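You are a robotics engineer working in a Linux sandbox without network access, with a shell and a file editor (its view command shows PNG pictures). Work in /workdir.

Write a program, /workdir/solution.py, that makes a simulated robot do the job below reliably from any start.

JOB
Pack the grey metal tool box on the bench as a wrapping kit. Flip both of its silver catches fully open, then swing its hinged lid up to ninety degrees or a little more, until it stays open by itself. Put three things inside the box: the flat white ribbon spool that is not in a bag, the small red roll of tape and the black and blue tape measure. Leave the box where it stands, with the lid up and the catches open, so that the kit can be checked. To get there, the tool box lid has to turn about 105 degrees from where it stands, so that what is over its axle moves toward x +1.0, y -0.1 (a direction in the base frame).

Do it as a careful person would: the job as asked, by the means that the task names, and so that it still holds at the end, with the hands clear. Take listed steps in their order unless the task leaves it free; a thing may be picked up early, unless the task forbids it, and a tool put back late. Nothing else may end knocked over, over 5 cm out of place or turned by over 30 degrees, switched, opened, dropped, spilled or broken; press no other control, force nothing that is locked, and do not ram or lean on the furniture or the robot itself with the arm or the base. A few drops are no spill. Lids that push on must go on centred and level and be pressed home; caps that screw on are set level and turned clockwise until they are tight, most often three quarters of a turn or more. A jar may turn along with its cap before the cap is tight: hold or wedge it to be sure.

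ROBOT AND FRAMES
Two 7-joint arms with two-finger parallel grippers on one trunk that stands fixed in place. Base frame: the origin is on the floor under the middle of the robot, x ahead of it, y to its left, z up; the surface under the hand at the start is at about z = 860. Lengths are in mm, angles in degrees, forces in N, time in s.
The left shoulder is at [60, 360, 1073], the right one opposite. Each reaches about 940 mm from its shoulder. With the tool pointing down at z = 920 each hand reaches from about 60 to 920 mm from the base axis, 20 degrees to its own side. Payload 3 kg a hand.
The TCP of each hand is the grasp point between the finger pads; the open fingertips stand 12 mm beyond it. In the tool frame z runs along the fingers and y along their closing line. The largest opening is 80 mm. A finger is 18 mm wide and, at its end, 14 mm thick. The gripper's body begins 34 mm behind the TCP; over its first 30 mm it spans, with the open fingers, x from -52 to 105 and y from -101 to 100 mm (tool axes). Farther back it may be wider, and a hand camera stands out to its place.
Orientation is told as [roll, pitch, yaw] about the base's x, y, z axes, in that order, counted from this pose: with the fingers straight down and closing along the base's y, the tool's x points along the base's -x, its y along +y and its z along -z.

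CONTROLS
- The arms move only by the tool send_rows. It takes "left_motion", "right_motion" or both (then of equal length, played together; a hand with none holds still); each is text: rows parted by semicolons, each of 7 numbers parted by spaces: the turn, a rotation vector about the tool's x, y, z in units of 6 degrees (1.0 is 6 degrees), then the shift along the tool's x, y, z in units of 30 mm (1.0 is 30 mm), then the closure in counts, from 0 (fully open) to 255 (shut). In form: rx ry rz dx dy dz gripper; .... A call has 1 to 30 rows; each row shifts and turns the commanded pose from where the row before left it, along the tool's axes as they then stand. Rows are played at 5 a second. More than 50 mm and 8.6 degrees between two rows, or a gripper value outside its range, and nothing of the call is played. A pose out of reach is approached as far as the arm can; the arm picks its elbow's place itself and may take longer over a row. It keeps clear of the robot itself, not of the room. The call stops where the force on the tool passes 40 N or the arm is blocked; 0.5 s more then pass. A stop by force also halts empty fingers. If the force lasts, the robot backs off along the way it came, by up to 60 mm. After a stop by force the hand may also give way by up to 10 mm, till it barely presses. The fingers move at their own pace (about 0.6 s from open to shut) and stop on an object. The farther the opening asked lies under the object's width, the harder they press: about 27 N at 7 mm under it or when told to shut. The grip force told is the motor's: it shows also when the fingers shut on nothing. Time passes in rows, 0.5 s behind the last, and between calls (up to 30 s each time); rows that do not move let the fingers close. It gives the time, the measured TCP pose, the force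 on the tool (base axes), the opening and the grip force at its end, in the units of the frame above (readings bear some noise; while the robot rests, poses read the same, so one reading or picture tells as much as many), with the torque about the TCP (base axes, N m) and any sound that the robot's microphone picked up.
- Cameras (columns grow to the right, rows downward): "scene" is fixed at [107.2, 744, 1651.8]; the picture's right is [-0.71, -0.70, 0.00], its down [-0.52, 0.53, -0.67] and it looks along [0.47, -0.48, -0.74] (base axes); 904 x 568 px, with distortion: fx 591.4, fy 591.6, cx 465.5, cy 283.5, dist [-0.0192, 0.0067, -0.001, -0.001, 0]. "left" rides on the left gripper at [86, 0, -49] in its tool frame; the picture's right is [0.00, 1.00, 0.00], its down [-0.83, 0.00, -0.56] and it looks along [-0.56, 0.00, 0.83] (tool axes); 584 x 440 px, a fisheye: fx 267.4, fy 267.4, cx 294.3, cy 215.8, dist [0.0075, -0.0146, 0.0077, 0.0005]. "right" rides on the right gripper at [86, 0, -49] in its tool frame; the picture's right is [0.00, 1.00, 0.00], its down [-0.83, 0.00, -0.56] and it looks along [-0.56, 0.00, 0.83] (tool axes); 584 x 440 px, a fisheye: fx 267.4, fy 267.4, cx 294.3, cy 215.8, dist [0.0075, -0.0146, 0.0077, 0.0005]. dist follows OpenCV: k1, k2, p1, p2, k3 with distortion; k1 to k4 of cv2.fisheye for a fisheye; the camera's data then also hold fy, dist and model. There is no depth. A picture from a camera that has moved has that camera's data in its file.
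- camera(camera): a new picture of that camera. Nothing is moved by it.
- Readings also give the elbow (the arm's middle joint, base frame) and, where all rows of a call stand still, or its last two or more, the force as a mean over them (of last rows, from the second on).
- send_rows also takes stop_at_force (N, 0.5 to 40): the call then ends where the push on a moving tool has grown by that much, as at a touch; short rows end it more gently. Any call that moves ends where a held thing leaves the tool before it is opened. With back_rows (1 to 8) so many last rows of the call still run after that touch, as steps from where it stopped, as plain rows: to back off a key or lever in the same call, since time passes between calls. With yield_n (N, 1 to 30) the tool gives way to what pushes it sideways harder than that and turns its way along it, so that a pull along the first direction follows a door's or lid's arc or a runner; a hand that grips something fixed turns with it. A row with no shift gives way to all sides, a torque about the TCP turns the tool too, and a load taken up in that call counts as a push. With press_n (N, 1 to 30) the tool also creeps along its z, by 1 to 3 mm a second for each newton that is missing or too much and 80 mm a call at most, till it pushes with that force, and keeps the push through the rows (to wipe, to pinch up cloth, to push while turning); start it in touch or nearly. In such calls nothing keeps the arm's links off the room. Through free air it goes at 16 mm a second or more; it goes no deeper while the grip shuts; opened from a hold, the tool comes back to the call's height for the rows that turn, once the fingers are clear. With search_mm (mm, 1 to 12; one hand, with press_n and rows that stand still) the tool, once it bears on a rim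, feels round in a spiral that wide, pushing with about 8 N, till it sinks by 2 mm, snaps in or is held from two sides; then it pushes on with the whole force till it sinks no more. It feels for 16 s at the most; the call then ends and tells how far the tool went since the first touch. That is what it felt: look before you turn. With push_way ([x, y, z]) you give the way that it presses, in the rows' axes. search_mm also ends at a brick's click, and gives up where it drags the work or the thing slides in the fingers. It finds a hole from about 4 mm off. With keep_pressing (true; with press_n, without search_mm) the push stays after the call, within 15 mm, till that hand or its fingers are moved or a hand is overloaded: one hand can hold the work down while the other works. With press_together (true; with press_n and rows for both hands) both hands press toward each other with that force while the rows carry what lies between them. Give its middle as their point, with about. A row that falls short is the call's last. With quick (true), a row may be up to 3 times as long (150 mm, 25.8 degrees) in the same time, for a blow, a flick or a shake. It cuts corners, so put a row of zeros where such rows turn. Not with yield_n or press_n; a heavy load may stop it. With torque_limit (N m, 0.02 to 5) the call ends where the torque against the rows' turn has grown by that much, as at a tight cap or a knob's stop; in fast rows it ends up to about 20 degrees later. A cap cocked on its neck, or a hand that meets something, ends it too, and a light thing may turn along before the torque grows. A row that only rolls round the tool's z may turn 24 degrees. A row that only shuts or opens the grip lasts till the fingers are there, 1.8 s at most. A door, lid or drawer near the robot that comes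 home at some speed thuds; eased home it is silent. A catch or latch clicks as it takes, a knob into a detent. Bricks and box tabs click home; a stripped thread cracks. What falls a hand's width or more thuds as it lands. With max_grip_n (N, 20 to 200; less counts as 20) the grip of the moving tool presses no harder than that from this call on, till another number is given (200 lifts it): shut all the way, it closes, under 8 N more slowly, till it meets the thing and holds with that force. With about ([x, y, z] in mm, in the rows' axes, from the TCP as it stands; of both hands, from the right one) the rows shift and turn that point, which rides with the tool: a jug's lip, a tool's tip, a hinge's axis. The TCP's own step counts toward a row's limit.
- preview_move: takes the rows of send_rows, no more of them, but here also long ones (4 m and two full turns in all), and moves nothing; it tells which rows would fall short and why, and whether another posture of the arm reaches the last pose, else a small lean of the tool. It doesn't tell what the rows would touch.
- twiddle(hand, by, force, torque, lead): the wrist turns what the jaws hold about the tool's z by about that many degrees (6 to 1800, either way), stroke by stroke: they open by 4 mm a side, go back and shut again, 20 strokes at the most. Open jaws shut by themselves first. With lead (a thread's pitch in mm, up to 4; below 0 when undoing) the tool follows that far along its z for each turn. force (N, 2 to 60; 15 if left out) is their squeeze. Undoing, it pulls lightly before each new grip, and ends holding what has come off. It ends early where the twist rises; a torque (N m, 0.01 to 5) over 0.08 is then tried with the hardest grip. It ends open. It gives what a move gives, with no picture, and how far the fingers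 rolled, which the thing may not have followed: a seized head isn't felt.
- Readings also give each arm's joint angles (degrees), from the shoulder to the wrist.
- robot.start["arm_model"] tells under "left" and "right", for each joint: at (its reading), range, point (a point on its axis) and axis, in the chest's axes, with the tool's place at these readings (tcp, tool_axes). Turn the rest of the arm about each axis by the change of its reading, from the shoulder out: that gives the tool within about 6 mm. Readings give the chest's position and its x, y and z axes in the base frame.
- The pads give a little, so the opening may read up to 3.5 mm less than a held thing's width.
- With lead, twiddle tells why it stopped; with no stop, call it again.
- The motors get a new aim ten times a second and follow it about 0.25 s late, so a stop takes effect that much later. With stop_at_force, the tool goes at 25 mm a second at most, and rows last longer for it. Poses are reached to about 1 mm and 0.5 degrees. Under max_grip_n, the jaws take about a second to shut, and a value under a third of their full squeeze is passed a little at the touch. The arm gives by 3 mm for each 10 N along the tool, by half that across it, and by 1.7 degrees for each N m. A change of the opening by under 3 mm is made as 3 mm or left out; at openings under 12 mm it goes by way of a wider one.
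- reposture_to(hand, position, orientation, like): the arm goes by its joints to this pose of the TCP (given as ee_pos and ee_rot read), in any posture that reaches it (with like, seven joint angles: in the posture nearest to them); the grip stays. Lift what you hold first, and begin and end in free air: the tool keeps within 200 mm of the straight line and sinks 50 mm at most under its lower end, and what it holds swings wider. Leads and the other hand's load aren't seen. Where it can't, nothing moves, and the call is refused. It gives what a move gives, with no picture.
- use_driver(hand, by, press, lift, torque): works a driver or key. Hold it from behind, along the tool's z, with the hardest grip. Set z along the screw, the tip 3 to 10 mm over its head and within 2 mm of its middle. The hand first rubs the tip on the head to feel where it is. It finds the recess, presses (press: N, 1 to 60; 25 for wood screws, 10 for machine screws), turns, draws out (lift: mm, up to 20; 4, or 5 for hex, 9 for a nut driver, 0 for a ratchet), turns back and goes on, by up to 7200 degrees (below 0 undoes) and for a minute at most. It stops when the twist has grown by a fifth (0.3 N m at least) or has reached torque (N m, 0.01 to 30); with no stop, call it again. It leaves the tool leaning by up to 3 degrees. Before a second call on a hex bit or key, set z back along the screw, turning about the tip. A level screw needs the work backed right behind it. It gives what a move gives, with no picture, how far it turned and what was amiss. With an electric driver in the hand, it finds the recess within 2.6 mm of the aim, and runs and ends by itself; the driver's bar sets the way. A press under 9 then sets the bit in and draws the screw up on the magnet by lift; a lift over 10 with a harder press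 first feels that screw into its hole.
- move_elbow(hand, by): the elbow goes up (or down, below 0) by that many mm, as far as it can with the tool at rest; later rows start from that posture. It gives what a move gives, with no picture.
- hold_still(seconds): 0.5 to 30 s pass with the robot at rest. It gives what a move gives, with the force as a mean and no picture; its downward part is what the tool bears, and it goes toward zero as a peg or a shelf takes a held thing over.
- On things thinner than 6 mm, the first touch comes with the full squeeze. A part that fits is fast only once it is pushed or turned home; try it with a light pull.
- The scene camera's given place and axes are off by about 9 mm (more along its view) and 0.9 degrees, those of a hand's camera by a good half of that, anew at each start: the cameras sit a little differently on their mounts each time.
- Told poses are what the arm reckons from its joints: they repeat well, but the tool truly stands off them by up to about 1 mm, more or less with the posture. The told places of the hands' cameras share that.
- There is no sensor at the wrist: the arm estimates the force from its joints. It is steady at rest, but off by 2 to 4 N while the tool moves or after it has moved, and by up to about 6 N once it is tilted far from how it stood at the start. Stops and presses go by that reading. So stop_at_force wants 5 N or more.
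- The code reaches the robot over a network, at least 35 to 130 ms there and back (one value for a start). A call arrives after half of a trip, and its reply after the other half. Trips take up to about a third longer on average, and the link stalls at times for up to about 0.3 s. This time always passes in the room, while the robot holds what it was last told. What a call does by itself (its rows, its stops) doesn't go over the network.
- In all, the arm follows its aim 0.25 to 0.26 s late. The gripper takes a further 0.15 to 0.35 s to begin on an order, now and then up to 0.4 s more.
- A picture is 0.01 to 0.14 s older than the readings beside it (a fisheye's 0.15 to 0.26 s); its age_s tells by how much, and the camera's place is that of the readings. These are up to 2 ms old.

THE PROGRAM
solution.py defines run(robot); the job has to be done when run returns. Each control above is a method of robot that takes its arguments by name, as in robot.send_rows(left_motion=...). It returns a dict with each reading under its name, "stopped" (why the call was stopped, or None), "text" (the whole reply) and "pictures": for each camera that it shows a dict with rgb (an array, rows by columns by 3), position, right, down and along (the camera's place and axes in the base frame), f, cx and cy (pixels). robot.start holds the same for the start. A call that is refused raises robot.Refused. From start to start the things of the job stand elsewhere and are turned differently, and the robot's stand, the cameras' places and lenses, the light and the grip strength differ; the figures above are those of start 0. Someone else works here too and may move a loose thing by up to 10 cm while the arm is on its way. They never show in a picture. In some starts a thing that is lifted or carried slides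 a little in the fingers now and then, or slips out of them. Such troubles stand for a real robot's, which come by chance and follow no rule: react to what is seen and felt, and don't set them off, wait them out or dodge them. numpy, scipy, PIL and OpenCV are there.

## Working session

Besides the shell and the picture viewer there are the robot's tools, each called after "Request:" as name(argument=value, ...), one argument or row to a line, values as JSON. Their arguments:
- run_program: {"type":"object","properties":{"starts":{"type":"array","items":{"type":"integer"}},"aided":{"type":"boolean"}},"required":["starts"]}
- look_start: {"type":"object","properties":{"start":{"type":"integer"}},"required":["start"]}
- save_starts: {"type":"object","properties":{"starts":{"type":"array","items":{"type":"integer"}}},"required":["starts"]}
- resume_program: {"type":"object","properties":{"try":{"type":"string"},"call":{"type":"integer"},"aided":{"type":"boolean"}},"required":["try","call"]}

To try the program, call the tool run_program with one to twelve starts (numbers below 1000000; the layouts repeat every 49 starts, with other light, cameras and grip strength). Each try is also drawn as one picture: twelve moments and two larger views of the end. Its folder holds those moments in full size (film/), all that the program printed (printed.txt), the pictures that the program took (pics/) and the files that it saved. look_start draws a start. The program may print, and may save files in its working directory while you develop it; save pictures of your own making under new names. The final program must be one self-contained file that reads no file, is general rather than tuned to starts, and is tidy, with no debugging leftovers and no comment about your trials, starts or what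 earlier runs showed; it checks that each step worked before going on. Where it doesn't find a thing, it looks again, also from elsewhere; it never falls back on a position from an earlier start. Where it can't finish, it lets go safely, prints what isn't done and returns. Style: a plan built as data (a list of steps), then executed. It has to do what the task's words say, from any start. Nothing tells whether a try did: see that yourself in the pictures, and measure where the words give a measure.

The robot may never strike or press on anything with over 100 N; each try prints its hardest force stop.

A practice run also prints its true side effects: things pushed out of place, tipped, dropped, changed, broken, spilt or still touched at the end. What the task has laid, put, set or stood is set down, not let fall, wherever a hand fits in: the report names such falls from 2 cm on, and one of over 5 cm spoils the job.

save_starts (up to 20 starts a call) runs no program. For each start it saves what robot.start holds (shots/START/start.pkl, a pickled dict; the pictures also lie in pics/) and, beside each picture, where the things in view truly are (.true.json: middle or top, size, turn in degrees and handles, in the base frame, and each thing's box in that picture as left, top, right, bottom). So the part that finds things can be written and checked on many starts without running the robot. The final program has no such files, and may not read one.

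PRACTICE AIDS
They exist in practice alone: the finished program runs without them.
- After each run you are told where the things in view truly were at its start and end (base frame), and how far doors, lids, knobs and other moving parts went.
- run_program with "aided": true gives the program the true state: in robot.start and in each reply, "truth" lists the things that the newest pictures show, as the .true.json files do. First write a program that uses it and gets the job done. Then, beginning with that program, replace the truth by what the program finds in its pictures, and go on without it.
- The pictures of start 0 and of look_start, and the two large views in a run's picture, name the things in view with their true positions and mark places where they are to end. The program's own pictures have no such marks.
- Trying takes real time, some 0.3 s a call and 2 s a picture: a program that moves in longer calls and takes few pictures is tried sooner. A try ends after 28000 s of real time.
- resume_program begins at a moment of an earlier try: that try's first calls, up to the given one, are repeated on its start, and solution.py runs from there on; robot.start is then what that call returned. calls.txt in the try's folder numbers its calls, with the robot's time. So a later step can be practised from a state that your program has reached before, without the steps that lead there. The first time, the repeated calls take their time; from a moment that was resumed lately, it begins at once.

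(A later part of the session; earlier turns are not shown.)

Request:
run_program(
  starts=[5000,5004,5008,5012,5016,5020,5024,5028,5032,5036,5040,5044],
)

```text
start 5000: the program ran to its end; ended at 320 s after 143 calls; force stops 0; side effects: none; picture: runs/025_start5000/film.png
truly, at the start (base frame, mm): left tool box catch middle [452.0, -184.0, 980.0], turned to 0.0 degrees (shut 0.0, open 80.0); right tool box catch middle [425.0, -423.0, 980.0], turned to 0.0 degrees (shut 0.0, open 80.0); tool box lid middle [541.0, -321.0, 1000.0], turned to -0.0 degrees (shut 0.0, open 105.0); ribbon spool middle [827.0, 297.0, 872.0], turned -90.0 degrees; insulating tape middle [366.0, 429.0, 869.0], turned -167.0 degrees; tool box middle [541.0, -321.0, 920.0], turned -97.0 degrees; tape measure middle [251.0, 132.0, 893.0], turned 126.0 degrees
truly, at the end (base frame, mm): left tool box catch middle [453.0, -171.0, 959.0], turned to 80.0 degrees (shut 0.0, open 80.0); right tool box catch middle [426.0, -410.0, 959.0], turned to 80.0 degrees (shut 0.0, open 80.0); tool box lid middle [683.0, -337.0, 1069.0], turned to 105.0 degrees (shut 0.0, open 105.0); ribbon spool middle [546.0, -213.0, 876.0], turned -109.0 degrees; tool box top [541.0, -321.0, 864.0], turned -97.0 degrees; insulating tape middle [527.0, -394.0, 873.0], turned 127.0 degrees; tool box middle [541.0, -321.0, 920.0], turned -97.0 degrees; tape measure middle [498.0, -315.0, 897.0], turned -7.0 degrees
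truly, parts that move: left tool box catch turns from 0 (shut) to 80 (open) degrees: 0 at the start, 0 to 80 on the way, 80 at the end; right tool box catch turns from 0 (shut) to 80 (open) degrees: 0 at the start, 0 to 80 on the way, 80 at the end; tool box lid turns from 0 (shut) to 105 (open) degrees: -0 at the start, -0 to 105 on the way, 105 at the end; parcel scale tare button slides from 0 (shut) to 2 (open) mm: -0 at the start, -0 to -0 on the way, -0 at the end; barcode scanner trigger turns from 0 (shut) to 12 (open) degrees: -0 at the start, -0 to -0 on the way, -0 at the end; right carton flap turns from 0 (shut) to 190 (open) degrees: -0 at the start, -0 to -0 on the way, -0 at the end; terminal void key slides from 0 (shut) to 2 (open) mm: -0 at the start, -0 to -0 on the way, -0 at the end; terminal scrap key slides from 0 (shut) to 2 (open) mm: -0 at the start, -0 to -0 on the way, -0 at the end
the kit is packed

start 5004: the program ran to its end; ended at 323 s after 142 calls; force stops 0; side effects: none; picture: runs/025_start5004/film.png
truly, at the start (base frame, mm): left tool box catch middle [422.0, -116.0, 980.0], turned to 0.0 degrees (shut 0.0, open 80.0); right tool box catch middle [445.0, -354.0, 980.0], turned to 0.0 degrees (shut 0.0, open 80.0); tool box lid middle [538.0, -231.0, 1000.0], turned to -0.0 degrees (shut 0.0, open 105.0); ribbon spool middle [827.0, 297.0, 872.0], turned -90.0 degrees; insulating tape middle [359.0, 411.0, 869.0], turned -89.0 degrees; tool box middle [538.0, -231.0, 920.0], turned -85.0 degrees; tape measure middle [383.0, -15.0, 893.0], turned -105.0 degrees; small white box middle [598.0, 34.0, 890.0], turned -81.0 degrees; barcode scanner trigger middle [769.0, -528.0, 985.0], turned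 to -0.0 degrees (shut 0.0, open 12.0); bagged tool handle middle [548.0, 172.0, 871.0], turned -54.0 degrees; barcode scanner middle [780.0, -560.0, 956.0], turned -160.0 degrees; bagged pink case middle [754.0, 95.0, 876.0], turned -70.0 degrees; packing tape roll middle [754.0, -98.0, 896.0], turned -90.0 degrees; bagged strap middle [699.0, 222.0, 869.0], turned -78.0 degrees; bagged spoon middle [585.0, 301.0, 867.0], turned -70.0 degrees
truly, at the end (base frame, mm): left tool box catch middle [421.0, -103.0, 959.0], turned to 80.0 degrees (shut 0.0, open 80.0); right tool box catch middle [444.0, -342.0, 959.0], turned to 80.0 degrees (shut 0.0, open 80.0); tool box lid middle [681.0, -217.0, 1069.0], turned to 105.0 degrees (shut 0.0, open 105.0); ribbon spool middle [523.0, -125.0, 876.0], turned 26.0 degrees; tool box top [538.0, -231.0, 864.0], turned -84.0 degrees; insulating tape middle [566.0, -305.0, 873.0], turned 26.0 degrees; tool box middle [538.0, -231.0, 920.0], turned -84.0 degrees; tape measure middle [493.0, -232.0, 897.0], turned 177.0 degrees
truly, parts that move: left tool box catch turns from 0 (shut) to 80 (open) degrees: 0 at the start, 0 to 80 on the way, 80 at the end; right tool box catch turns from 0 (shut) to 80 (open) degrees: 0 at the start, 0 to 80 on the way, 80 at the end; tool box lid turns from 0 (shut) to 105 (open) degrees: -0 at the start, -0 to 105 on the way, 105 at the end; barcode scanner trigger turns from 0 (shut) to 12 (open) degrees: -0 at the start, -0 to -0 on the way, -0 at the end; right carton flap turns from 0 (shut) to 190 (open) degrees: -0 at the start, -0 to -0 on the way, -0 at the end; left carton flap turns from 0 (shut) to 190 (open) degrees: -0 at the start, -0 to -0 on the way, -0 at the end; parcel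 scale tare button slides from 0 (shut) to 2 (open) mm: -0 at the start, -0 to -0 on the way, -0 at the end; clamshell lid turns from 0 (shut) to 170 (open) degrees: -0 at the start, -0 to -0 on the way, -0 at the end
the kit is packed

start 5008: the program ran to its end; ended at 321 s after 143 calls; force stops 0; side effects: none; picture: runs/025_start5008/film.png
truly, at the start (base frame, mm): left tool box catch middle [804.0, -155.0, 980.0], turned to 0.0 degrees (shut 0.0, open 80.0); right tool box catch middle [565.0, -138.0, 980.0], turned to 0.0 degrees (shut 0.0, open 80.0); tool box lid middle [671.0, -250.0, 1000.0], turned to -0.0 degrees (shut 0.0, open 105.0); ribbon spool middle [877.0, 397.0, 872.0], turned -90.0 degrees; insulating tape middle [301.0, 326.0, 869.0], turned 107.0 degrees; tool box middle [671.0, -250.0, 920.0], turned 176.0 degrees; tape measure middle [359.0, -79.0, 893.0], turned 43.0 degrees; small white box middle [648.0, 133.0, 890.0], turned -81.0 degrees; barcode scanner trigger middle [818.0, -429.0, 985.0], turned to -0.0 degrees (shut 0.0, open 12.0)
truly, at the end (base frame, mm): left tool box catch middle [816.0, -157.0, 959.0], turned to 80.0 degrees (shut 0.0, open 80.0); right tool box catch middle [576.0, -139.0, 959.0], turned to 80.0 degrees (shut 0.0, open 80.0); tool box lid middle [659.0, -393.0, 1069.0], turned to 105.0 degrees (shut 0.0, open 105.0); ribbon spool middle [564.0, -227.0, 876.0], turned 108.0 degrees; tool box top [670.0, -250.0, 864.0], turned 176.0 degrees; insulating tape middle [749.0, -224.0, 873.0], turned -176.0 degrees; tool box middle [670.0, -250.0, 920.0], turned 176.0 degrees; tape measure middle [674.0, -205.0, 897.0], turned -95.0 degrees
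truly, parts that move: left tool box catch turns from 0 (shut) to 80 (open) degrees: 0 at the start, 0 to 80 on the way, 80 at the end; right tool box catch turns from 0 (shut) to 80 (open) degrees: 0 at the start, 0 to 80 on the way, 80 at the end; tool box lid turns from 0 (shut) to 105 (open) degrees: -0 at the start, -0 to 105 on the way, 105 at the end; barcode scanner trigger turns from 0 (shut) to 12 (open) degrees: -0 at the start, -0 to -0 on the way, -0 at the end; parcel scale tare button slides from 0 (shut) to 2 (open) mm: -0 at the start, -0 to -0 on the way, -0 at the end; right carton flap turns from 0 (shut) to 190 (open) degrees: -0 at the start, -0 to -0 on the way, -0 at the end; left carton flap turns from 0 (shut) to 190 (open) degrees: -0 at the start, -0 to -0 on the way, -0 at the end; clamshell lid turns from 0 (shut) to 170 (open) degrees: -0 at the start, -0 to -0 on the way, -0 at the end
the kit is packed

start 5012: the program ran to its end; ended at 328 s after 145 calls; force stops 0; side effects: none; picture: runs/025_start5012/film.png
truly, at the start (base frame, mm): left tool box catch middle [768.0, -141.0, 980.0], turned to 0.0 degrees (shut 0.0, open 80.0); right tool box catch middle [528.0, -131.0, 980.0], turned to 0.0 degrees (shut 0.0, open 80.0); tool box lid middle [638.0, -240.0, 1000.0], turned to -0.0 degrees (shut 0.0, open 105.0); ribbon spool middle [827.0, 397.0, 872.0], turned -90.0 degrees; insulating tape middle [270.0, 342.0, 869.0], turned -118.0 degrees; tool box middle [638.0, -240.0, 920.0], turned 178.0 degrees; tape measure middle [220.0, 236.0, 893.0], turned -146.0 degrees; small white box middle [598.0, 133.0, 890.0], turned -81.0 degrees; barcode scanner trigger middle [768.0, -429.0, 985.0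], turned to -0.0 degrees (shut 0.0, open 12.0); barcode scanner middle [780.0, -460.0, 956.0], turned -160.0 degrees; bagged tool handle middle [548.0, 272.0, 871.0], turned -54.0 degrees; parcel scale middle [570.0, -560.0, 869.0], turned -90.0 degrees
truly, at the end (base frame, mm): left tool box catch middle [781.0, -142.0, 959.0], turned to 80.0 degrees (shut 0.0, open 80.0); right tool box catch middle [541.0, -132.0, 959.0], turned to 80.0 degrees (shut 0.0, open 80.0); tool box lid middle [631.0, -383.0, 1069.0], turned to 105.0 degrees (shut 0.0, open 105.0); ribbon spool middle [531.0, -223.0, 876.0], turned 101.0 degrees; tool box top [637.0, -240.0, 864.0], turned 178.0 degrees; insulating tape middle [712.0, -262.0, 873.0], turned 120.0 degrees; tool box middle [637.0, -240.0, 920.0], turned 178.0 degrees; tape measure middle [638.0, -195.0, 897.0], turned 87.0 degrees
truly, parts that move: left tool box catch turns from 0 (shut) to 80 (open) degrees: 0 at the start, 0 to 80 on the way, 80 at the end; right tool box catch turns from 0 (shut) to 80 (open) degrees: 0 at the start, 0 to 80 on the way, 80 at the end; tool box lid turns from 0 (shut) to 105 (open) degrees: -0 at the start, -0 to 105 on the way, 105 at the end; barcode scanner trigger turns from 0 (shut) to 12 (open) degrees: -0 at the start, -0 to -0 on the way, -0 at the end; parcel scale tare button slides from 0 (shut) to 2 (open) mm: -0 at the start, -0 to -0 on the way, -0 at the end; right carton flap turns from 0 (shut) to 190 (open) degrees: -0 at the start, -0 to -0 on the way, -0 at the end; left carton flap turns from 0 (shut) to 190 (open) degrees: -0 at the start, -0 to -0 on the way, -0 at the end; terminal power key slides from 0 (shut) to 2 (open) mm: -0 at the start, -0 to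 -0 on the way, -0 at the end
the kit is packed

start 5016: the program ran to its end; ended at 314 s after 139 calls; force stops 0; side effects: none; picture: runs/025_start5016/film.png
truly, at the start (base frame, mm): left tool box catch middle [431.0, -168.0, 980.0], turned to 0.0 degrees (shut 0.0, open 80.0); right tool box catch middle [465.0, -406.0, 980.0], turned to 0.0 degrees (shut 0.0, open 80.0); tool box lid middle [552.0, -278.0, 1000.0], turned to -0.0 degrees (shut 0.0, open 105.0); ribbon spool middle [877.0, 347.0, 872.0], turned -90.0 degrees; insulating tape middle [407.0, 135.0, 869.0], turned 88.0 degrees; tool box middle [552.0, -278.0, 920.0], turned -82.0 degrees; tape measure middle [267.0, 43.0, 893.0], turned -53.0 degrees; small white box middle [648.0, 84.0, 890.0], turned -81.0 degrees; bagged tool handle middle [598.0, 222.0, 871.0], turned -54.0 degrees
truly, at the end (base frame, mm): left tool box catch middle [429.0, -157.0, 959.0], turned to 80.0 degrees (shut 0.0, open 80.0); right tool box catch middle [463.0, -394.0, 959.0], turned to 80.0 degrees (shut 0.0, open 80.0); tool box lid middle [693.0, -259.0, 1069.0], turned to 105.0 degrees (shut 0.0, open 105.0); ribbon spool middle [531.0, -174.0, 876.0], turned 23.0 degrees; tool box top [551.0, -280.0, 864.0], turned -82.0 degrees; insulating tape middle [535.0, -360.0, 873.0], turned -83.0 degrees; tool box middle [551.0, -280.0, 920.0], turned -82.0 degrees; tape measure middle [508.0, -286.0, 897.0], turned -172.0 degrees
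truly, parts that move: left tool box catch turns from 0 (shut) to 80 (open) degrees: 0 at the start, 0 to 80 on the way, 80 at the end; right tool box catch turns from 0 (shut) to 80 (open) degrees: 0 at the start, 0 to 80 on the way, 80 at the end; tool box lid turns from 0 (shut) to 105 (open) degrees: -0 at the start, -0 to 105 on the way, 105 at the end; barcode scanner trigger turns from 0 (shut) to 12 (open) degrees: -0 at the start, -0 to -0 on the way, -0 at the end; right carton flap turns from 0 (shut) to 190 (open) degrees: -0 at the start, -0 to -0 on the way, -0 at the end; terminal void key slides from 0 (shut) to 2 (open) mm: -0 at the start, -0 to -0 on the way, -0 at the end; terminal scrap key slides from 0 (shut) to 2 (open) mm: -0 at the start, -0 to -0 on the way, -0 at the end; left carton flap turns from 0 (shut) to 190 (open) degrees: -0 at the start, -0 to -0 on the way, -0 at the end
the kit is packed

start 5020: the program ran to its end; ended at 383 s after 169 calls; force stops 0; side effects: none; picture: runs/025_start5020/film.png
truly, at the start (base frame, mm): left tool box catch middle [693.0, -184.0, 980.0], turned to 0.0 degrees (shut 0.0, open 80.0); right tool box catch middle [455.0, -152.0, 980.0], turned to 0.0 degrees (shut 0.0, open 80.0); tool box lid middle [554.0, -270.0, 1000.0], turned to -0.0 degrees (shut 0.0, open 105.0); ribbon spool middle [877.0, 347.0, 872.0], turned -90.0 degrees; insulating tape middle [278.0, 227.0, 869.0], turned -171.0 degrees; tool box middle [554.0, -270.0, 920.0], turned 172.0 degrees; tape measure middle [414.0, 93.0, 893.0], turned -90.0 degrees; small white box middle [648.0, 83.0, 890.0], turned -81.0 degrees; bagged tool handle middle [598.0, 222.0, 871.0], turned -54.0 degrees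; bagged spoon middle [635.0, 350.0, 867.0], turned -70.0 degrees; bagged pink case middle [804.0, 145.0, 876.0], turned -70.0 degrees; bagged strap middle [749.0, 272.0, 869.0], turned -78.0 degrees
truly, at the end (base frame, mm): left tool box catch middle [704.0, -186.0, 959.0], turned to 80.0 degrees (shut 0.0, open 80.0); right tool box catch middle [466.0, -153.0, 959.0], turned to 80.0 degrees (shut 0.0, open 80.0); tool box lid middle [533.0, -412.0, 1069.0], turned to 105.0 degrees (shut 0.0, open 105.0); ribbon spool middle [440.0, -242.0, 876.0], turned 98.0 degrees; tool box middle [553.0, -270.0, 920.0], turned 172.0 degrees; tape measure middle [559.0, -224.0, 897.0], turned 82.0 degrees
truly, parts that move: left tool box catch turns from 0 (shut) to 80 (open) degrees: 0 at the start, 0 to 80 on the way, 80 at the end; right tool box catch turns from 0 (shut) to 80 (open) degrees: 0 at the start, 0 to 80 on the way, 80 at the end; tool box lid turns from 0 (shut) to 105 (open) degrees: -0 at the start, -0 to 105 on the way, 105 at the end; parcel scale tare button slides from 0 (shut) to 2 (open) mm: -0 at the start, -0 to -0 on the way, -0 at the end; barcode scanner trigger turns from 0 (shut) to 12 (open) degrees: -0 at the start, -0 to -0 on the way, -0 at the end; right carton flap turns from 0 (shut) to 190 (open) degrees: -0 at the start, -0 to -0 on the way, -0 at the end; left carton flap turns from 0 (shut) to 190 (open) degrees: -0 at the start, -0 to -0 on the way, -0 at the end; clamshell lid turns from 0 (shut) to 170 (open) degrees: -0 at the start, -0 to -0 on the way, -0 at the end
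setback (pack the tape measure): the left hand fell short of its aim (stopped in row 10 (left hand): the held thing left the tool; the commanded pose is now the measured one)
the kit is packed

start 5024: the program ran to its end; ended at 504 s after 228 calls; force stops 0; side effects: none; picture: runs/025_start5024/film.png
truly, at the start (base frame, mm): left tool box catch middle [427.0, -296.0, 980.0], turned to 0.0 degrees (shut 0.0, open 80.0); right tool box catch middle [651.0, -382.0, 980.0], turned to 0.0 degrees (shut 0.0, open 80.0); tool box lid middle [582.0, -244.0, 1000.0], turned to -0.0 degrees (shut 0.0, open 105.0); ribbon spool middle [927.0, 447.0, 872.0], turned -90.0 degrees; insulating tape middle [394.0, 298.0, 869.0], turned -81.0 degrees; tool box middle [582.0, -244.0, 920.0], turned -21.0 degrees; tape measure middle [311.0, 144.0, 893.0], turned -69.0 degrees; small white box middle [698.0, 184.0, 890.0], turned -81.0 degrees; parcel scale tare button middle [584.0, -565.0, 879.0], slid to -0.0 (shut 0.0, open 2.0); parcel scale middle [670.0, -510.0, 869.0], turned -90.0 degrees; barcode scanner trigger middle [869.0, -378.0, 985.0], turned to -0.0 degrees (shut 0.0, open 12.0); barcode scanner middle [880.0, -410.0, 956.0], turned -160.0 degrees; bagged tool handle middle [648.0, 322.0, 871.0], turned -54.0 degrees; packing tape roll middle [854.0, 52.0, 896.0], turned -90.0 degrees
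truly, at the end (base frame, mm): left tool box catch middle [412.0, -290.0, 959.0], turned to 80.0 degrees (shut 0.0, open 80.0); right tool box catch middle [636.0, -377.0, 959.0], turned to 80.0 degrees (shut 0.0, open 80.0); tool box lid middle [632.0, -110.0, 1069.0], turned to 105.0 degrees (shut 0.0, open 105.0); ribbon spool middle [483.0, -194.0, 876.0], turned 16.0 degrees; tool box top [580.0, -244.0, 864.0], turned -21.0 degrees; insulating tape middle [655.0, -254.0, 873.0], turned -9.0 degrees; tool box middle [580.0, -244.0, 920.0], turned -21.0 degrees; tape measure middle [563.0, -284.0, 897.0], turned -112.0 degrees
truly, parts that move: left tool box catch turns from 0 (shut) to 80 (open) degrees: 0 at the start, 0 to 80 on the way, 80 at the end; right tool box catch turns from 0 (shut) to 80 (open) degrees: 0 at the start, 0 to 80 on the way, 80 at the end; tool box lid turns from 0 (shut) to 105 (open) degrees: -0 at the start, -0 to 105 on the way, 105 at the end; parcel scale tare button slides from 0 (shut) to 2 (open) mm: -0 at the start, -0 to -0 on the way, -0 at the end; barcode scanner trigger turns from 0 (shut) to 12 (open) degrees: -0 at the start, -0 to -0 on the way, -0 at the end; clamshell lid turns from 0 (shut) to 170 (open) degrees: -0 at the start, -0 to -0 on the way, -0 at the end
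setback (pack the ribbon spool): the left hand fell short of its aim (stopped in row 4 (left hand): the held thing left the tool; the commanded pose is now the measured one)
setback (pack the ribbon spool): the hand met something beside the ribbon spool
the kit is packed

start 5028: the program ran to its end; ended at 425 s after 189 calls; force stops 0; side effects: none; picture: runs/025_start5028/film.png
truly, at the start (base frame, mm): left tool box catch middle [620.0, -208.0, 980.0], turned to 0.0 degrees (shut 0.0, open 80.0); right tool box catch middle [383.0, -244.0, 980.0], turned to 0.0 degrees (shut 0.0, open 80.0); tool box lid middle [511.0, -330.0, 1000.0], turned to -0.0 degrees (shut 0.0, open 105.0); ribbon spool middle [877.0, 347.0, 872.0], turned -90.0 degrees; insulating tape middle [443.0, 239.0, 869.0], turned 86.0 degrees; tool box middle [511.0, -330.0, 920.0], turned -171.0 degrees; tape measure middle [392.0, -42.0, 893.0], turned 170.0 degrees; small white box middle [648.0, 84.0, 890.0], turned -81.0 degrees; bagged tool handle middle [598.0, 222.0, 871.0], turned -54.0 degrees; packing tape roll middle [804.0, -48.0, 896.0], turned -90.0 degrees
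truly, at the end (base frame, mm): left tool box catch middle [632.0, -206.0, 959.0], turned to 80.0 degrees (shut 0.0, open 80.0); right tool box catch middle [395.0, -243.0, 959.0], turned to 80.0 degrees (shut 0.0, open 80.0); tool box lid middle [532.0, -472.0, 1069.0], turned to 105.0 degrees (shut 0.0, open 105.0); ribbon spool middle [402.0, -337.0, 876.0], turned 146.0 degrees; insulating tape middle [579.0, -288.0, 873.0], turned 143.0 degrees; tool box middle [511.0, -330.0, 920.0], turned -171.0 degrees; tape measure middle [503.0, -282.0, 897.0], turned -82.0 degrees
truly, parts that move: left tool box catch turns from 0 (shut) to 80 (open) degrees: 0 at the start, 0 to 80 on the way, 80 at the end; right tool box catch turns from 0 (shut) to 80 (open) degrees: 0 at the start, 0 to 80 on the way, 80 at the end; tool box lid turns from 0 (shut) to 105 (open) degrees: -0 at the start, -0 to 105 on the way, 105 at the end; parcel scale tare button slides from 0 (shut) to 2 (open) mm: -0 at the start, -0 to -0 on the way, -0 at the end; barcode scanner trigger turns from 0 (shut) to 12 (open) degrees: -0 at the start, -0 to -0 on the way, -0 at the end; right carton flap turns from 0 (shut) to 190 (open) degrees: -0 at the start, -0 to -0 on the way, -0 at the end; clamshell lid turns from 0 (shut) to 170 (open) degrees: -0 at the start, -0 to -0 on the way, -0 at the end
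setback (pack the roll of tape): the right hand fell short of its aim (stopped in row 7 (right hand): the held thing left the tool; the commanded pose is now the measured one)
setback (pack the tape measure): the right hand fell short of its aim (stopped in row 5 (right hand): the held thing left the tool; the commanded pose is now the measured one)
the kit is packed

start 5032: the program ran to its end; ended at 488 s after 207 calls; force stops 0; side effects: none; picture: runs/025_start5032/film.png
truly, at the start (base frame, mm): left tool box catch middle [662.0, -353.0, 980.0], turned to 0.0 degrees (shut 0.0, open 80.0); right tool box catch middle [657.0, -113.0, 980.0], turned to 0.0 degrees (shut 0.0, open 80.0); tool box lid middle [555.0, -229.0, 1000.0], turned to -0.0 degrees (shut 0.0, open 105.0); ribbon spool middle [827.0, 347.0, 872.0], turned -90.0 degrees; insulating tape middle [283.0, 468.0, 869.0], turned -147.0 degrees; tool box middle [555.0, -229.0, 920.0], turned 91.0 degrees; tape measure middle [229.0, -88.0, 893.0], turned -149.0 degrees; barcode scanner trigger middle [769.0, -478.0, 985.0], turned to -0.0 degrees (shut 0.0, open 12.0); barcode scanner middle [780.0, -510.0, 956.0], turned -160.0 degrees; parcel scale middle [570.0, -610.0, 869.0], turned -90.0 degrees; small white box middle [598.0, 84.0, 890.0], turned -81.0 degrees; parcel scale tare button middle [484.0, -665.0, 879.0], slid to -0.0 (shut 0.0, open 2.0)
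truly, at the end (base frame, mm): left tool box catch middle [662.0, -365.0, 959.0], turned to 80.0 degrees (shut 0.0, open 80.0); right tool box catch middle [657.0, -125.0, 959.0], turned to 80.0 degrees (shut 0.0, open 80.0); tool box lid middle [412.0, -232.0, 1069.0], turned to 105.0 degrees (shut 0.0, open 105.0); ribbon spool middle [563.0, -121.0, 876.0], turned 21.0 degrees; tool box top [555.0, -229.0, 864.0], turned 91.0 degrees; insulating tape middle [554.0, -272.0, 873.0], turned -174.0 degrees; tool box middle [555.0, -229.0, 920.0], turned 91.0 degrees; tape measure middle [555.0, -152.0, 903.0], turned -179.0 degrees
truly, parts that move: left tool box catch turns from 0 (shut) to 80 (open) degrees: 0 at the start, 0 to 80 on the way, 80 at the end; right tool box catch turns from 0 (shut) to 80 (open) degrees: 0 at the start, 0 to 80 on the way, 80 at the end; tool box lid turns from 0 (shut) to 105 (open) degrees: -0 at the start, -0 to 105 on the way, 105 at the end; barcode scanner trigger turns from 0 (shut) to 12 (open) degrees: -0 at the start, -0 to -0 on the way, -0 at the end; parcel scale tare button slides from 0 (shut) to 2 (open) mm: -0 at the start, -0 to -0 on the way, -0 at the end; right carton flap turns from 0 (shut) to 190 (open) degrees: -0 at the start, -0 to -0 on the way, -0 at the end; terminal scrap key slides from 0 (shut) to 2 (open) mm: -0 at the start, -0 to -0 on the way, -0 at the end; terminal void key slides from 0 (shut) to 2 (open) mm: -0 at the start, -0 to -0 on the way, -0 at the end
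setback (pack the tape measure): the right hand fell short of its aim (stopped in row 6 (right hand): the held thing left the tool; the commanded pose is now the measured one)
the kit is packed

start 5036: the program ran to its end; ended at 335 s after 153 calls; force stops 0; side effects: none; picture: runs/025_start5036/film.png
truly, at the start (base frame, mm): left tool box catch middle [746.0, -172.0, 980.0], turned to 0.0 degrees (shut 0.0, open 80.0); right tool box catch middle [509.0, -131.0, 980.0], turned to 0.0 degrees (shut 0.0, open 80.0); tool box lid middle [604.0, -253.0, 1000.0], turned to -0.0 degrees (shut 0.0, open 105.0); ribbon spool middle [927.0, 447.0, 872.0], turned -90.0 degrees; insulating tape middle [502.0, 180.0, 869.0], turned 8.0 degrees; tool box middle [604.0, -253.0, 920.0], turned 170.0 degrees; tape measure middle [307.0, 269.0, 893.0], turned -83.0 degrees; small white box middle [698.0, 183.0, 890.0], turned -81.0 degrees; parcel scale tare button middle [584.0, -565.0, 879.0], slid to -0.0 (shut 0.0, open 2.0)
truly, at the end (base frame, mm): left tool box catch middle [759.0, -175.0, 959.0], turned to 80.0 degrees (shut 0.0, open 80.0); right tool box catch middle [522.0, -133.0, 959.0], turned to 80.0 degrees (shut 0.0, open 80.0); tool box lid middle [579.0, -394.0, 1069.0], turned to 105.0 degrees (shut 0.0, open 105.0); ribbon spool middle [500.0, -233.0, 876.0], turned 114.0 degrees; tool box top [604.0, -253.0, 864.0], turned 170.0 degrees; insulating tape middle [685.0, -238.0, 873.0], turned 88.0 degrees; tool box middle [604.0, -253.0, 920.0], turned 170.0 degrees; tape measure middle [613.0, -207.0, 897.0], turned 80.0 degrees
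truly, parts that move: left tool box catch turns from 0 (shut) to 80 (open) degrees: 0 at the start, 0 to 80 on the way, 80 at the end; right tool box catch turns from 0 (shut) to 80 (open) degrees: 0 at the start, 0 to 80 on the way, 80 at the end; tool box lid turns from 0 (shut) to 105 (open) degrees: -0 at the start, -0 to 105 on the way, 105 at the end; parcel scale tare button slides from 0 (shut) to 2 (open) mm: -0 at the start, -0 to -0 on the way, -0 at the end; barcode scanner trigger turns from 0 (shut) to 12 (open) degrees: -0 at the start, -0 to -0 on the way, -0 at the end; right carton flap turns from 0 (shut) to 190 (open) degrees: -0 at the start, -0 to -0 on the way, -0 at the end; left carton flap turns from 0 (shut) to 190 (open) degrees: -0 at the start, -0 to -0 on the way, -0 at the end; clamshell lid turns from 0 (shut) to 170 (open) degrees: -0 at the start, -0 to -0 on the way, -0 at the end
the kit is packed

start 5040: the program ran to its end; ended at 318 s after 141 calls; force stops 0; side effects: none; picture: runs/025_start5040/film.png
truly, at the start (base frame, mm): left tool box catch middle [680.0, -301.0, 980.0], turned to 0.0 degrees (shut 0.0, open 80.0); right tool box catch middle [575.0, -85.0, 980.0], turned to 0.0 degrees (shut 0.0, open 80.0); tool box lid middle [531.0, -233.0, 1000.0], turned to -0.0 degrees (shut 0.0, open 105.0); ribbon spool middle [877.0, 397.0, 872.0], turned -90.0 degrees; insulating tape middle [453.0, 127.0, 869.0], turned -105.0 degrees; tool box middle [531.0, -233.0, 920.0], turned 116.0 degrees; tape measure middle [280.0, 126.0, 893.0], turned 159.0 degrees; small white box middle [648.0, 134.0, 890.0], turned -81.0 degrees
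truly, at the end (base frame, mm): left tool box catch middle [685.0, -314.0, 959.0], turned to 80.0 degrees (shut 0.0, open 80.0); right tool box catch middle [581.0, -98.0, 959.0], turned to 80.0 degrees (shut 0.0, open 80.0); tool box lid middle [402.0, -296.0, 1069.0], turned to 105.0 degrees (shut 0.0, open 105.0); ribbon spool middle [493.0, -134.0, 876.0], turned 47.0 degrees; tool box top [531.0, -234.0, 864.0], turned 116.0 degrees; insulating tape middle [573.0, -302.0, 873.0], turned -78.0 degrees; tool box middle [531.0, -234.0, 920.0], turned 116.0 degrees; tape measure middle [547.0, -227.0, 897.0], turned -154.0 degrees
truly, parts that move: left tool box catch turns from 0 (shut) to 80 (open) degrees: 0 at the start, 0 to 80 on the way, 80 at the end; right tool box catch turns from 0 (shut) to 80 (open) degrees: 0 at the start, 0 to 80 on the way, 80 at the end; tool box lid turns from 0 (shut) to 105 (open) degrees: -0 at the start, -0 to 105 on the way, 105 at the end; barcode scanner trigger turns from 0 (shut) to 12 (open) degrees: -0 at the start, -0 to -0 on the way, -0 at the end; right carton flap turns from 0 (shut) to 190 (open) degrees: -0 at the start, -0 to -0 on the way, -0 at the end; left carton flap turns from 0 (shut) to 190 (open) degrees: -0 at the start, -0 to -0 on the way, -0 at the end; terminal scrap key slides from 0 (shut) to 2 (open) mm: -0 at the start, -0 to -0 on the way, -0 at the end; terminal void key slides from 0 (shut) to 2 (open) mm: -0 at the start, -0 to -0 on the way, -0 at the end
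the kit is packed

start 5044: the program ran to its end; ended at 341 s after 143 calls; force stops 0; side effects: none; picture: runs/025_start5044/film.png
truly, at the start (base frame, mm): left tool box catch middle [670.0, -313.0, 980.0], turned to 0.0 degrees (shut 0.0, open 80.0); right tool box catch middle [638.0, -75.0, 980.0], turned to 0.0 degrees (shut 0.0, open 80.0); tool box lid middle [550.0, -202.0, 1000.0], turned to -0.0 degrees (shut 0.0, open 105.0); ribbon spool middle [827.0, 347.0, 872.0], turned -90.0 degrees; insulating tape middle [368.0, 340.0, 869.0], turned 25.0 degrees; tool box middle [550.0, -202.0, 920.0], turned 98.0 degrees; tape measure middle [238.0, 102.0, 893.0], turned 92.0 degrees; small white box middle [598.0, 83.0, 890.0], turned -81.0 degrees; barcode scanner trigger middle [768.0, -479.0, 985.0], turned to -0.0 degrees (shut 0.0, open 12.0); bagged tool handle middle [548.0, 222.0, 871.0], turned -54.0 degrees; barcode scanner middle [780.0, -510.0, 956.0], turned -160.0 degrees
truly, at the end (base frame, mm): left tool box catch middle [672.0, -325.0, 959.0], turned to 80.0 degrees (shut 0.0, open 80.0); right tool box catch middle [639.0, -87.0, 959.0], turned to 80.0 degrees (shut 0.0, open 80.0); tool box lid middle [408.0, -221.0, 1069.0], turned to 105.0 degrees (shut 0.0, open 105.0); ribbon spool middle [543.0, -91.0, 876.0], turned 38.0 degrees; tool box top [550.0, -201.0, 864.0], turned 98.0 degrees; insulating tape middle [555.0, -261.0, 873.0], turned -174.0 degrees; tool box middle [550.0, -201.0, 920.0], turned 98.0 degrees; tape measure middle [534.0, -201.0, 897.0], turned 0.0 degrees
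truly, parts that move: left tool box catch turns from 0 (shut) to 80 (open) degrees: 0 at the start, 0 to 80 on the way, 80 at the end; right tool box catch turns from 0 (shut) to 80 (open) degrees: 0 at the start, 0 to 80 on the way, 80 at the end; tool box lid turns from 0 (shut) to 105 (open) degrees: -0 at the start, -0 to 105 on the way, 105 at the end; barcode scanner trigger turns from 0 (shut) to 12 (open) degrees: -0 at the start, -0 to -0 on the way, -0 at the end; parcel scale tare button slides from 0 (shut) to 2 (open) mm: -0 at the start, -0 to -0 on the way, -0 at the end; right carton flap turns from 0 (shut) to 190 (open) degrees: -0 at the start, -0 to -0 on the way, -0 at the end; left carton flap turns from 0 (shut) to 190 (open) degrees: -0 at the start, -0 to -0 on the way, -0 at the end; clamshell lid turns from 0 (shut) to 170 (open) degrees: -0 at the start, -0 to -0 on the way, -0 at the end
the kit is packed
```

View /workdir/runs/025_start5032/film.png

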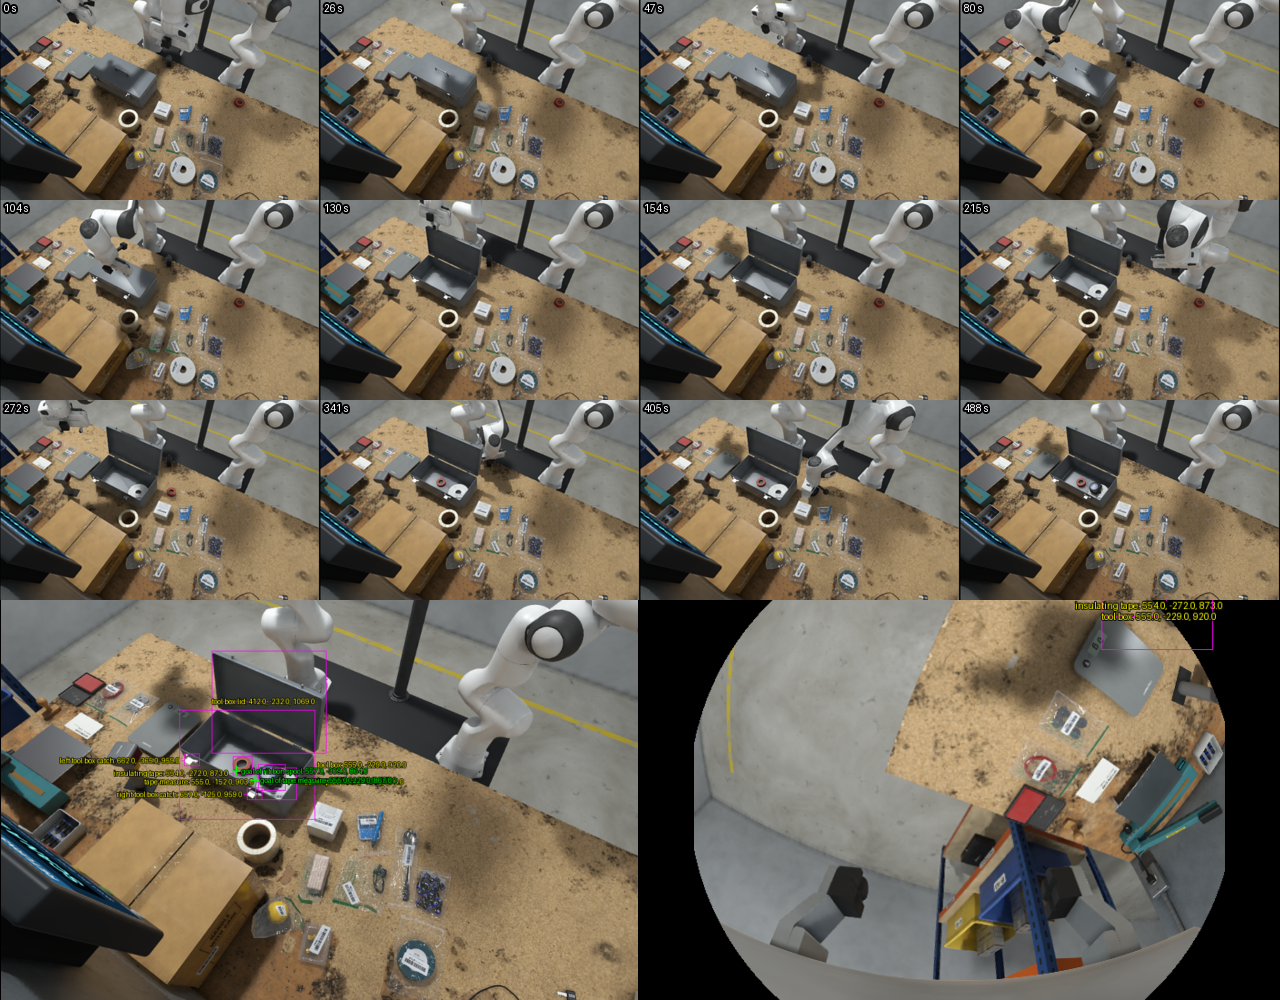

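```bash
cd /workdir && ls runs/025_start5020/pics | grep png | tail -8; ls runs/025_start5032/pics | grep png | tail -16; cat runs/025_start5032/printed.txt; tail -75 runs/025_start5032/calls.txt | awk '{printf "%s:%s:%s ",$1,$2,substr($4,1,4)}'
```

```text
165_left.png
168_left.png
175_right.png
178_right.png
193_right.png
196_right.png
200_right.png
203_right.png
147_right.png
151_right.png
167_right.png
172_right.png
175_right.png
185_right.png
188_right.png
196_left.png
200_left.png
213_left.png
219_right.png
223_right.png
235_right.png
238_right.png
241_right.png
244_right.png
setback (pack the tape measure): the right hand fell short of its aim (stopped in row 6 (right hand): the held thing left the tool; the commanded pose is now the measured one)
the kit is packed
131:318.0:send 132:319.1:hold 133:319.2:came 134:322.6:repo 135:324.2:repo 136:325.4:hold 137:325.4:came 138:334.4:send 139:335.5:hold 140:335.6:came 141:337.4:send 142:341.3:send 143:343.3:send 144:345.0:send 145:346.6:send 146:348.1:repo 147:350.3:send 148:351.5:hold 149:351.6:came 150:355.3:repo 151:356.4:hold 152:356.5:came 153:361.6:repo 154:363.9:repo 155:365.8:repo 156:367.9:repo 157:370.7:repo 158:371.8:hold 159:371.9:came 160:382.0:send 161:383.1:hold 162:383.2:came 163:387.1:send 164:388.9:send 165:392.4:send 166:395.5:repo 167:397.0:repo 168:398.9:send 169:405.0:send 170:407.0:send 171:408.6:send 172:411.4:send 173:412.5:hold 174:412.6:came 175:417.0:repo 176:419.3:repo 177:422.2:repo 178:425.1:repo 179:426.2:hold 180:426.3:came 181:437.2:send 182:438.3:hold 183:438.4:came 184:442.2:send 185:444.1:send 186:446.9:send 187:449.2:repo 188:450.9:send 189:456.8:send 190:458.8:send 191:460.6:send 192:463.2:send 193:464.4:hold 194:464.5:came 195:469.7:repo 196:470.8:hold 197:470.9:came 198:473.8:repo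 199:474.9:hold 200:475.0:came 201:480.2:repo 202:481.3:hold 203:481.4:came 204:485.0:repo 205:488.3:repo 
```

```bash
cd /workdir && python3 - <<'E'
import cv2,numpy as np
a=[cv2.imread(f'runs/025_start5020/pics/{n}_right.png') for n in (200,203)]; b=[cv2.imread(f'runs/025_start5032/pics/{n}_right.png') for n in (241,244)]
cv2.imwrite('dev/m0.png',np.vstack([np.hstack(a),np.hstack(b)]))
E
```

```text
(no output)
```

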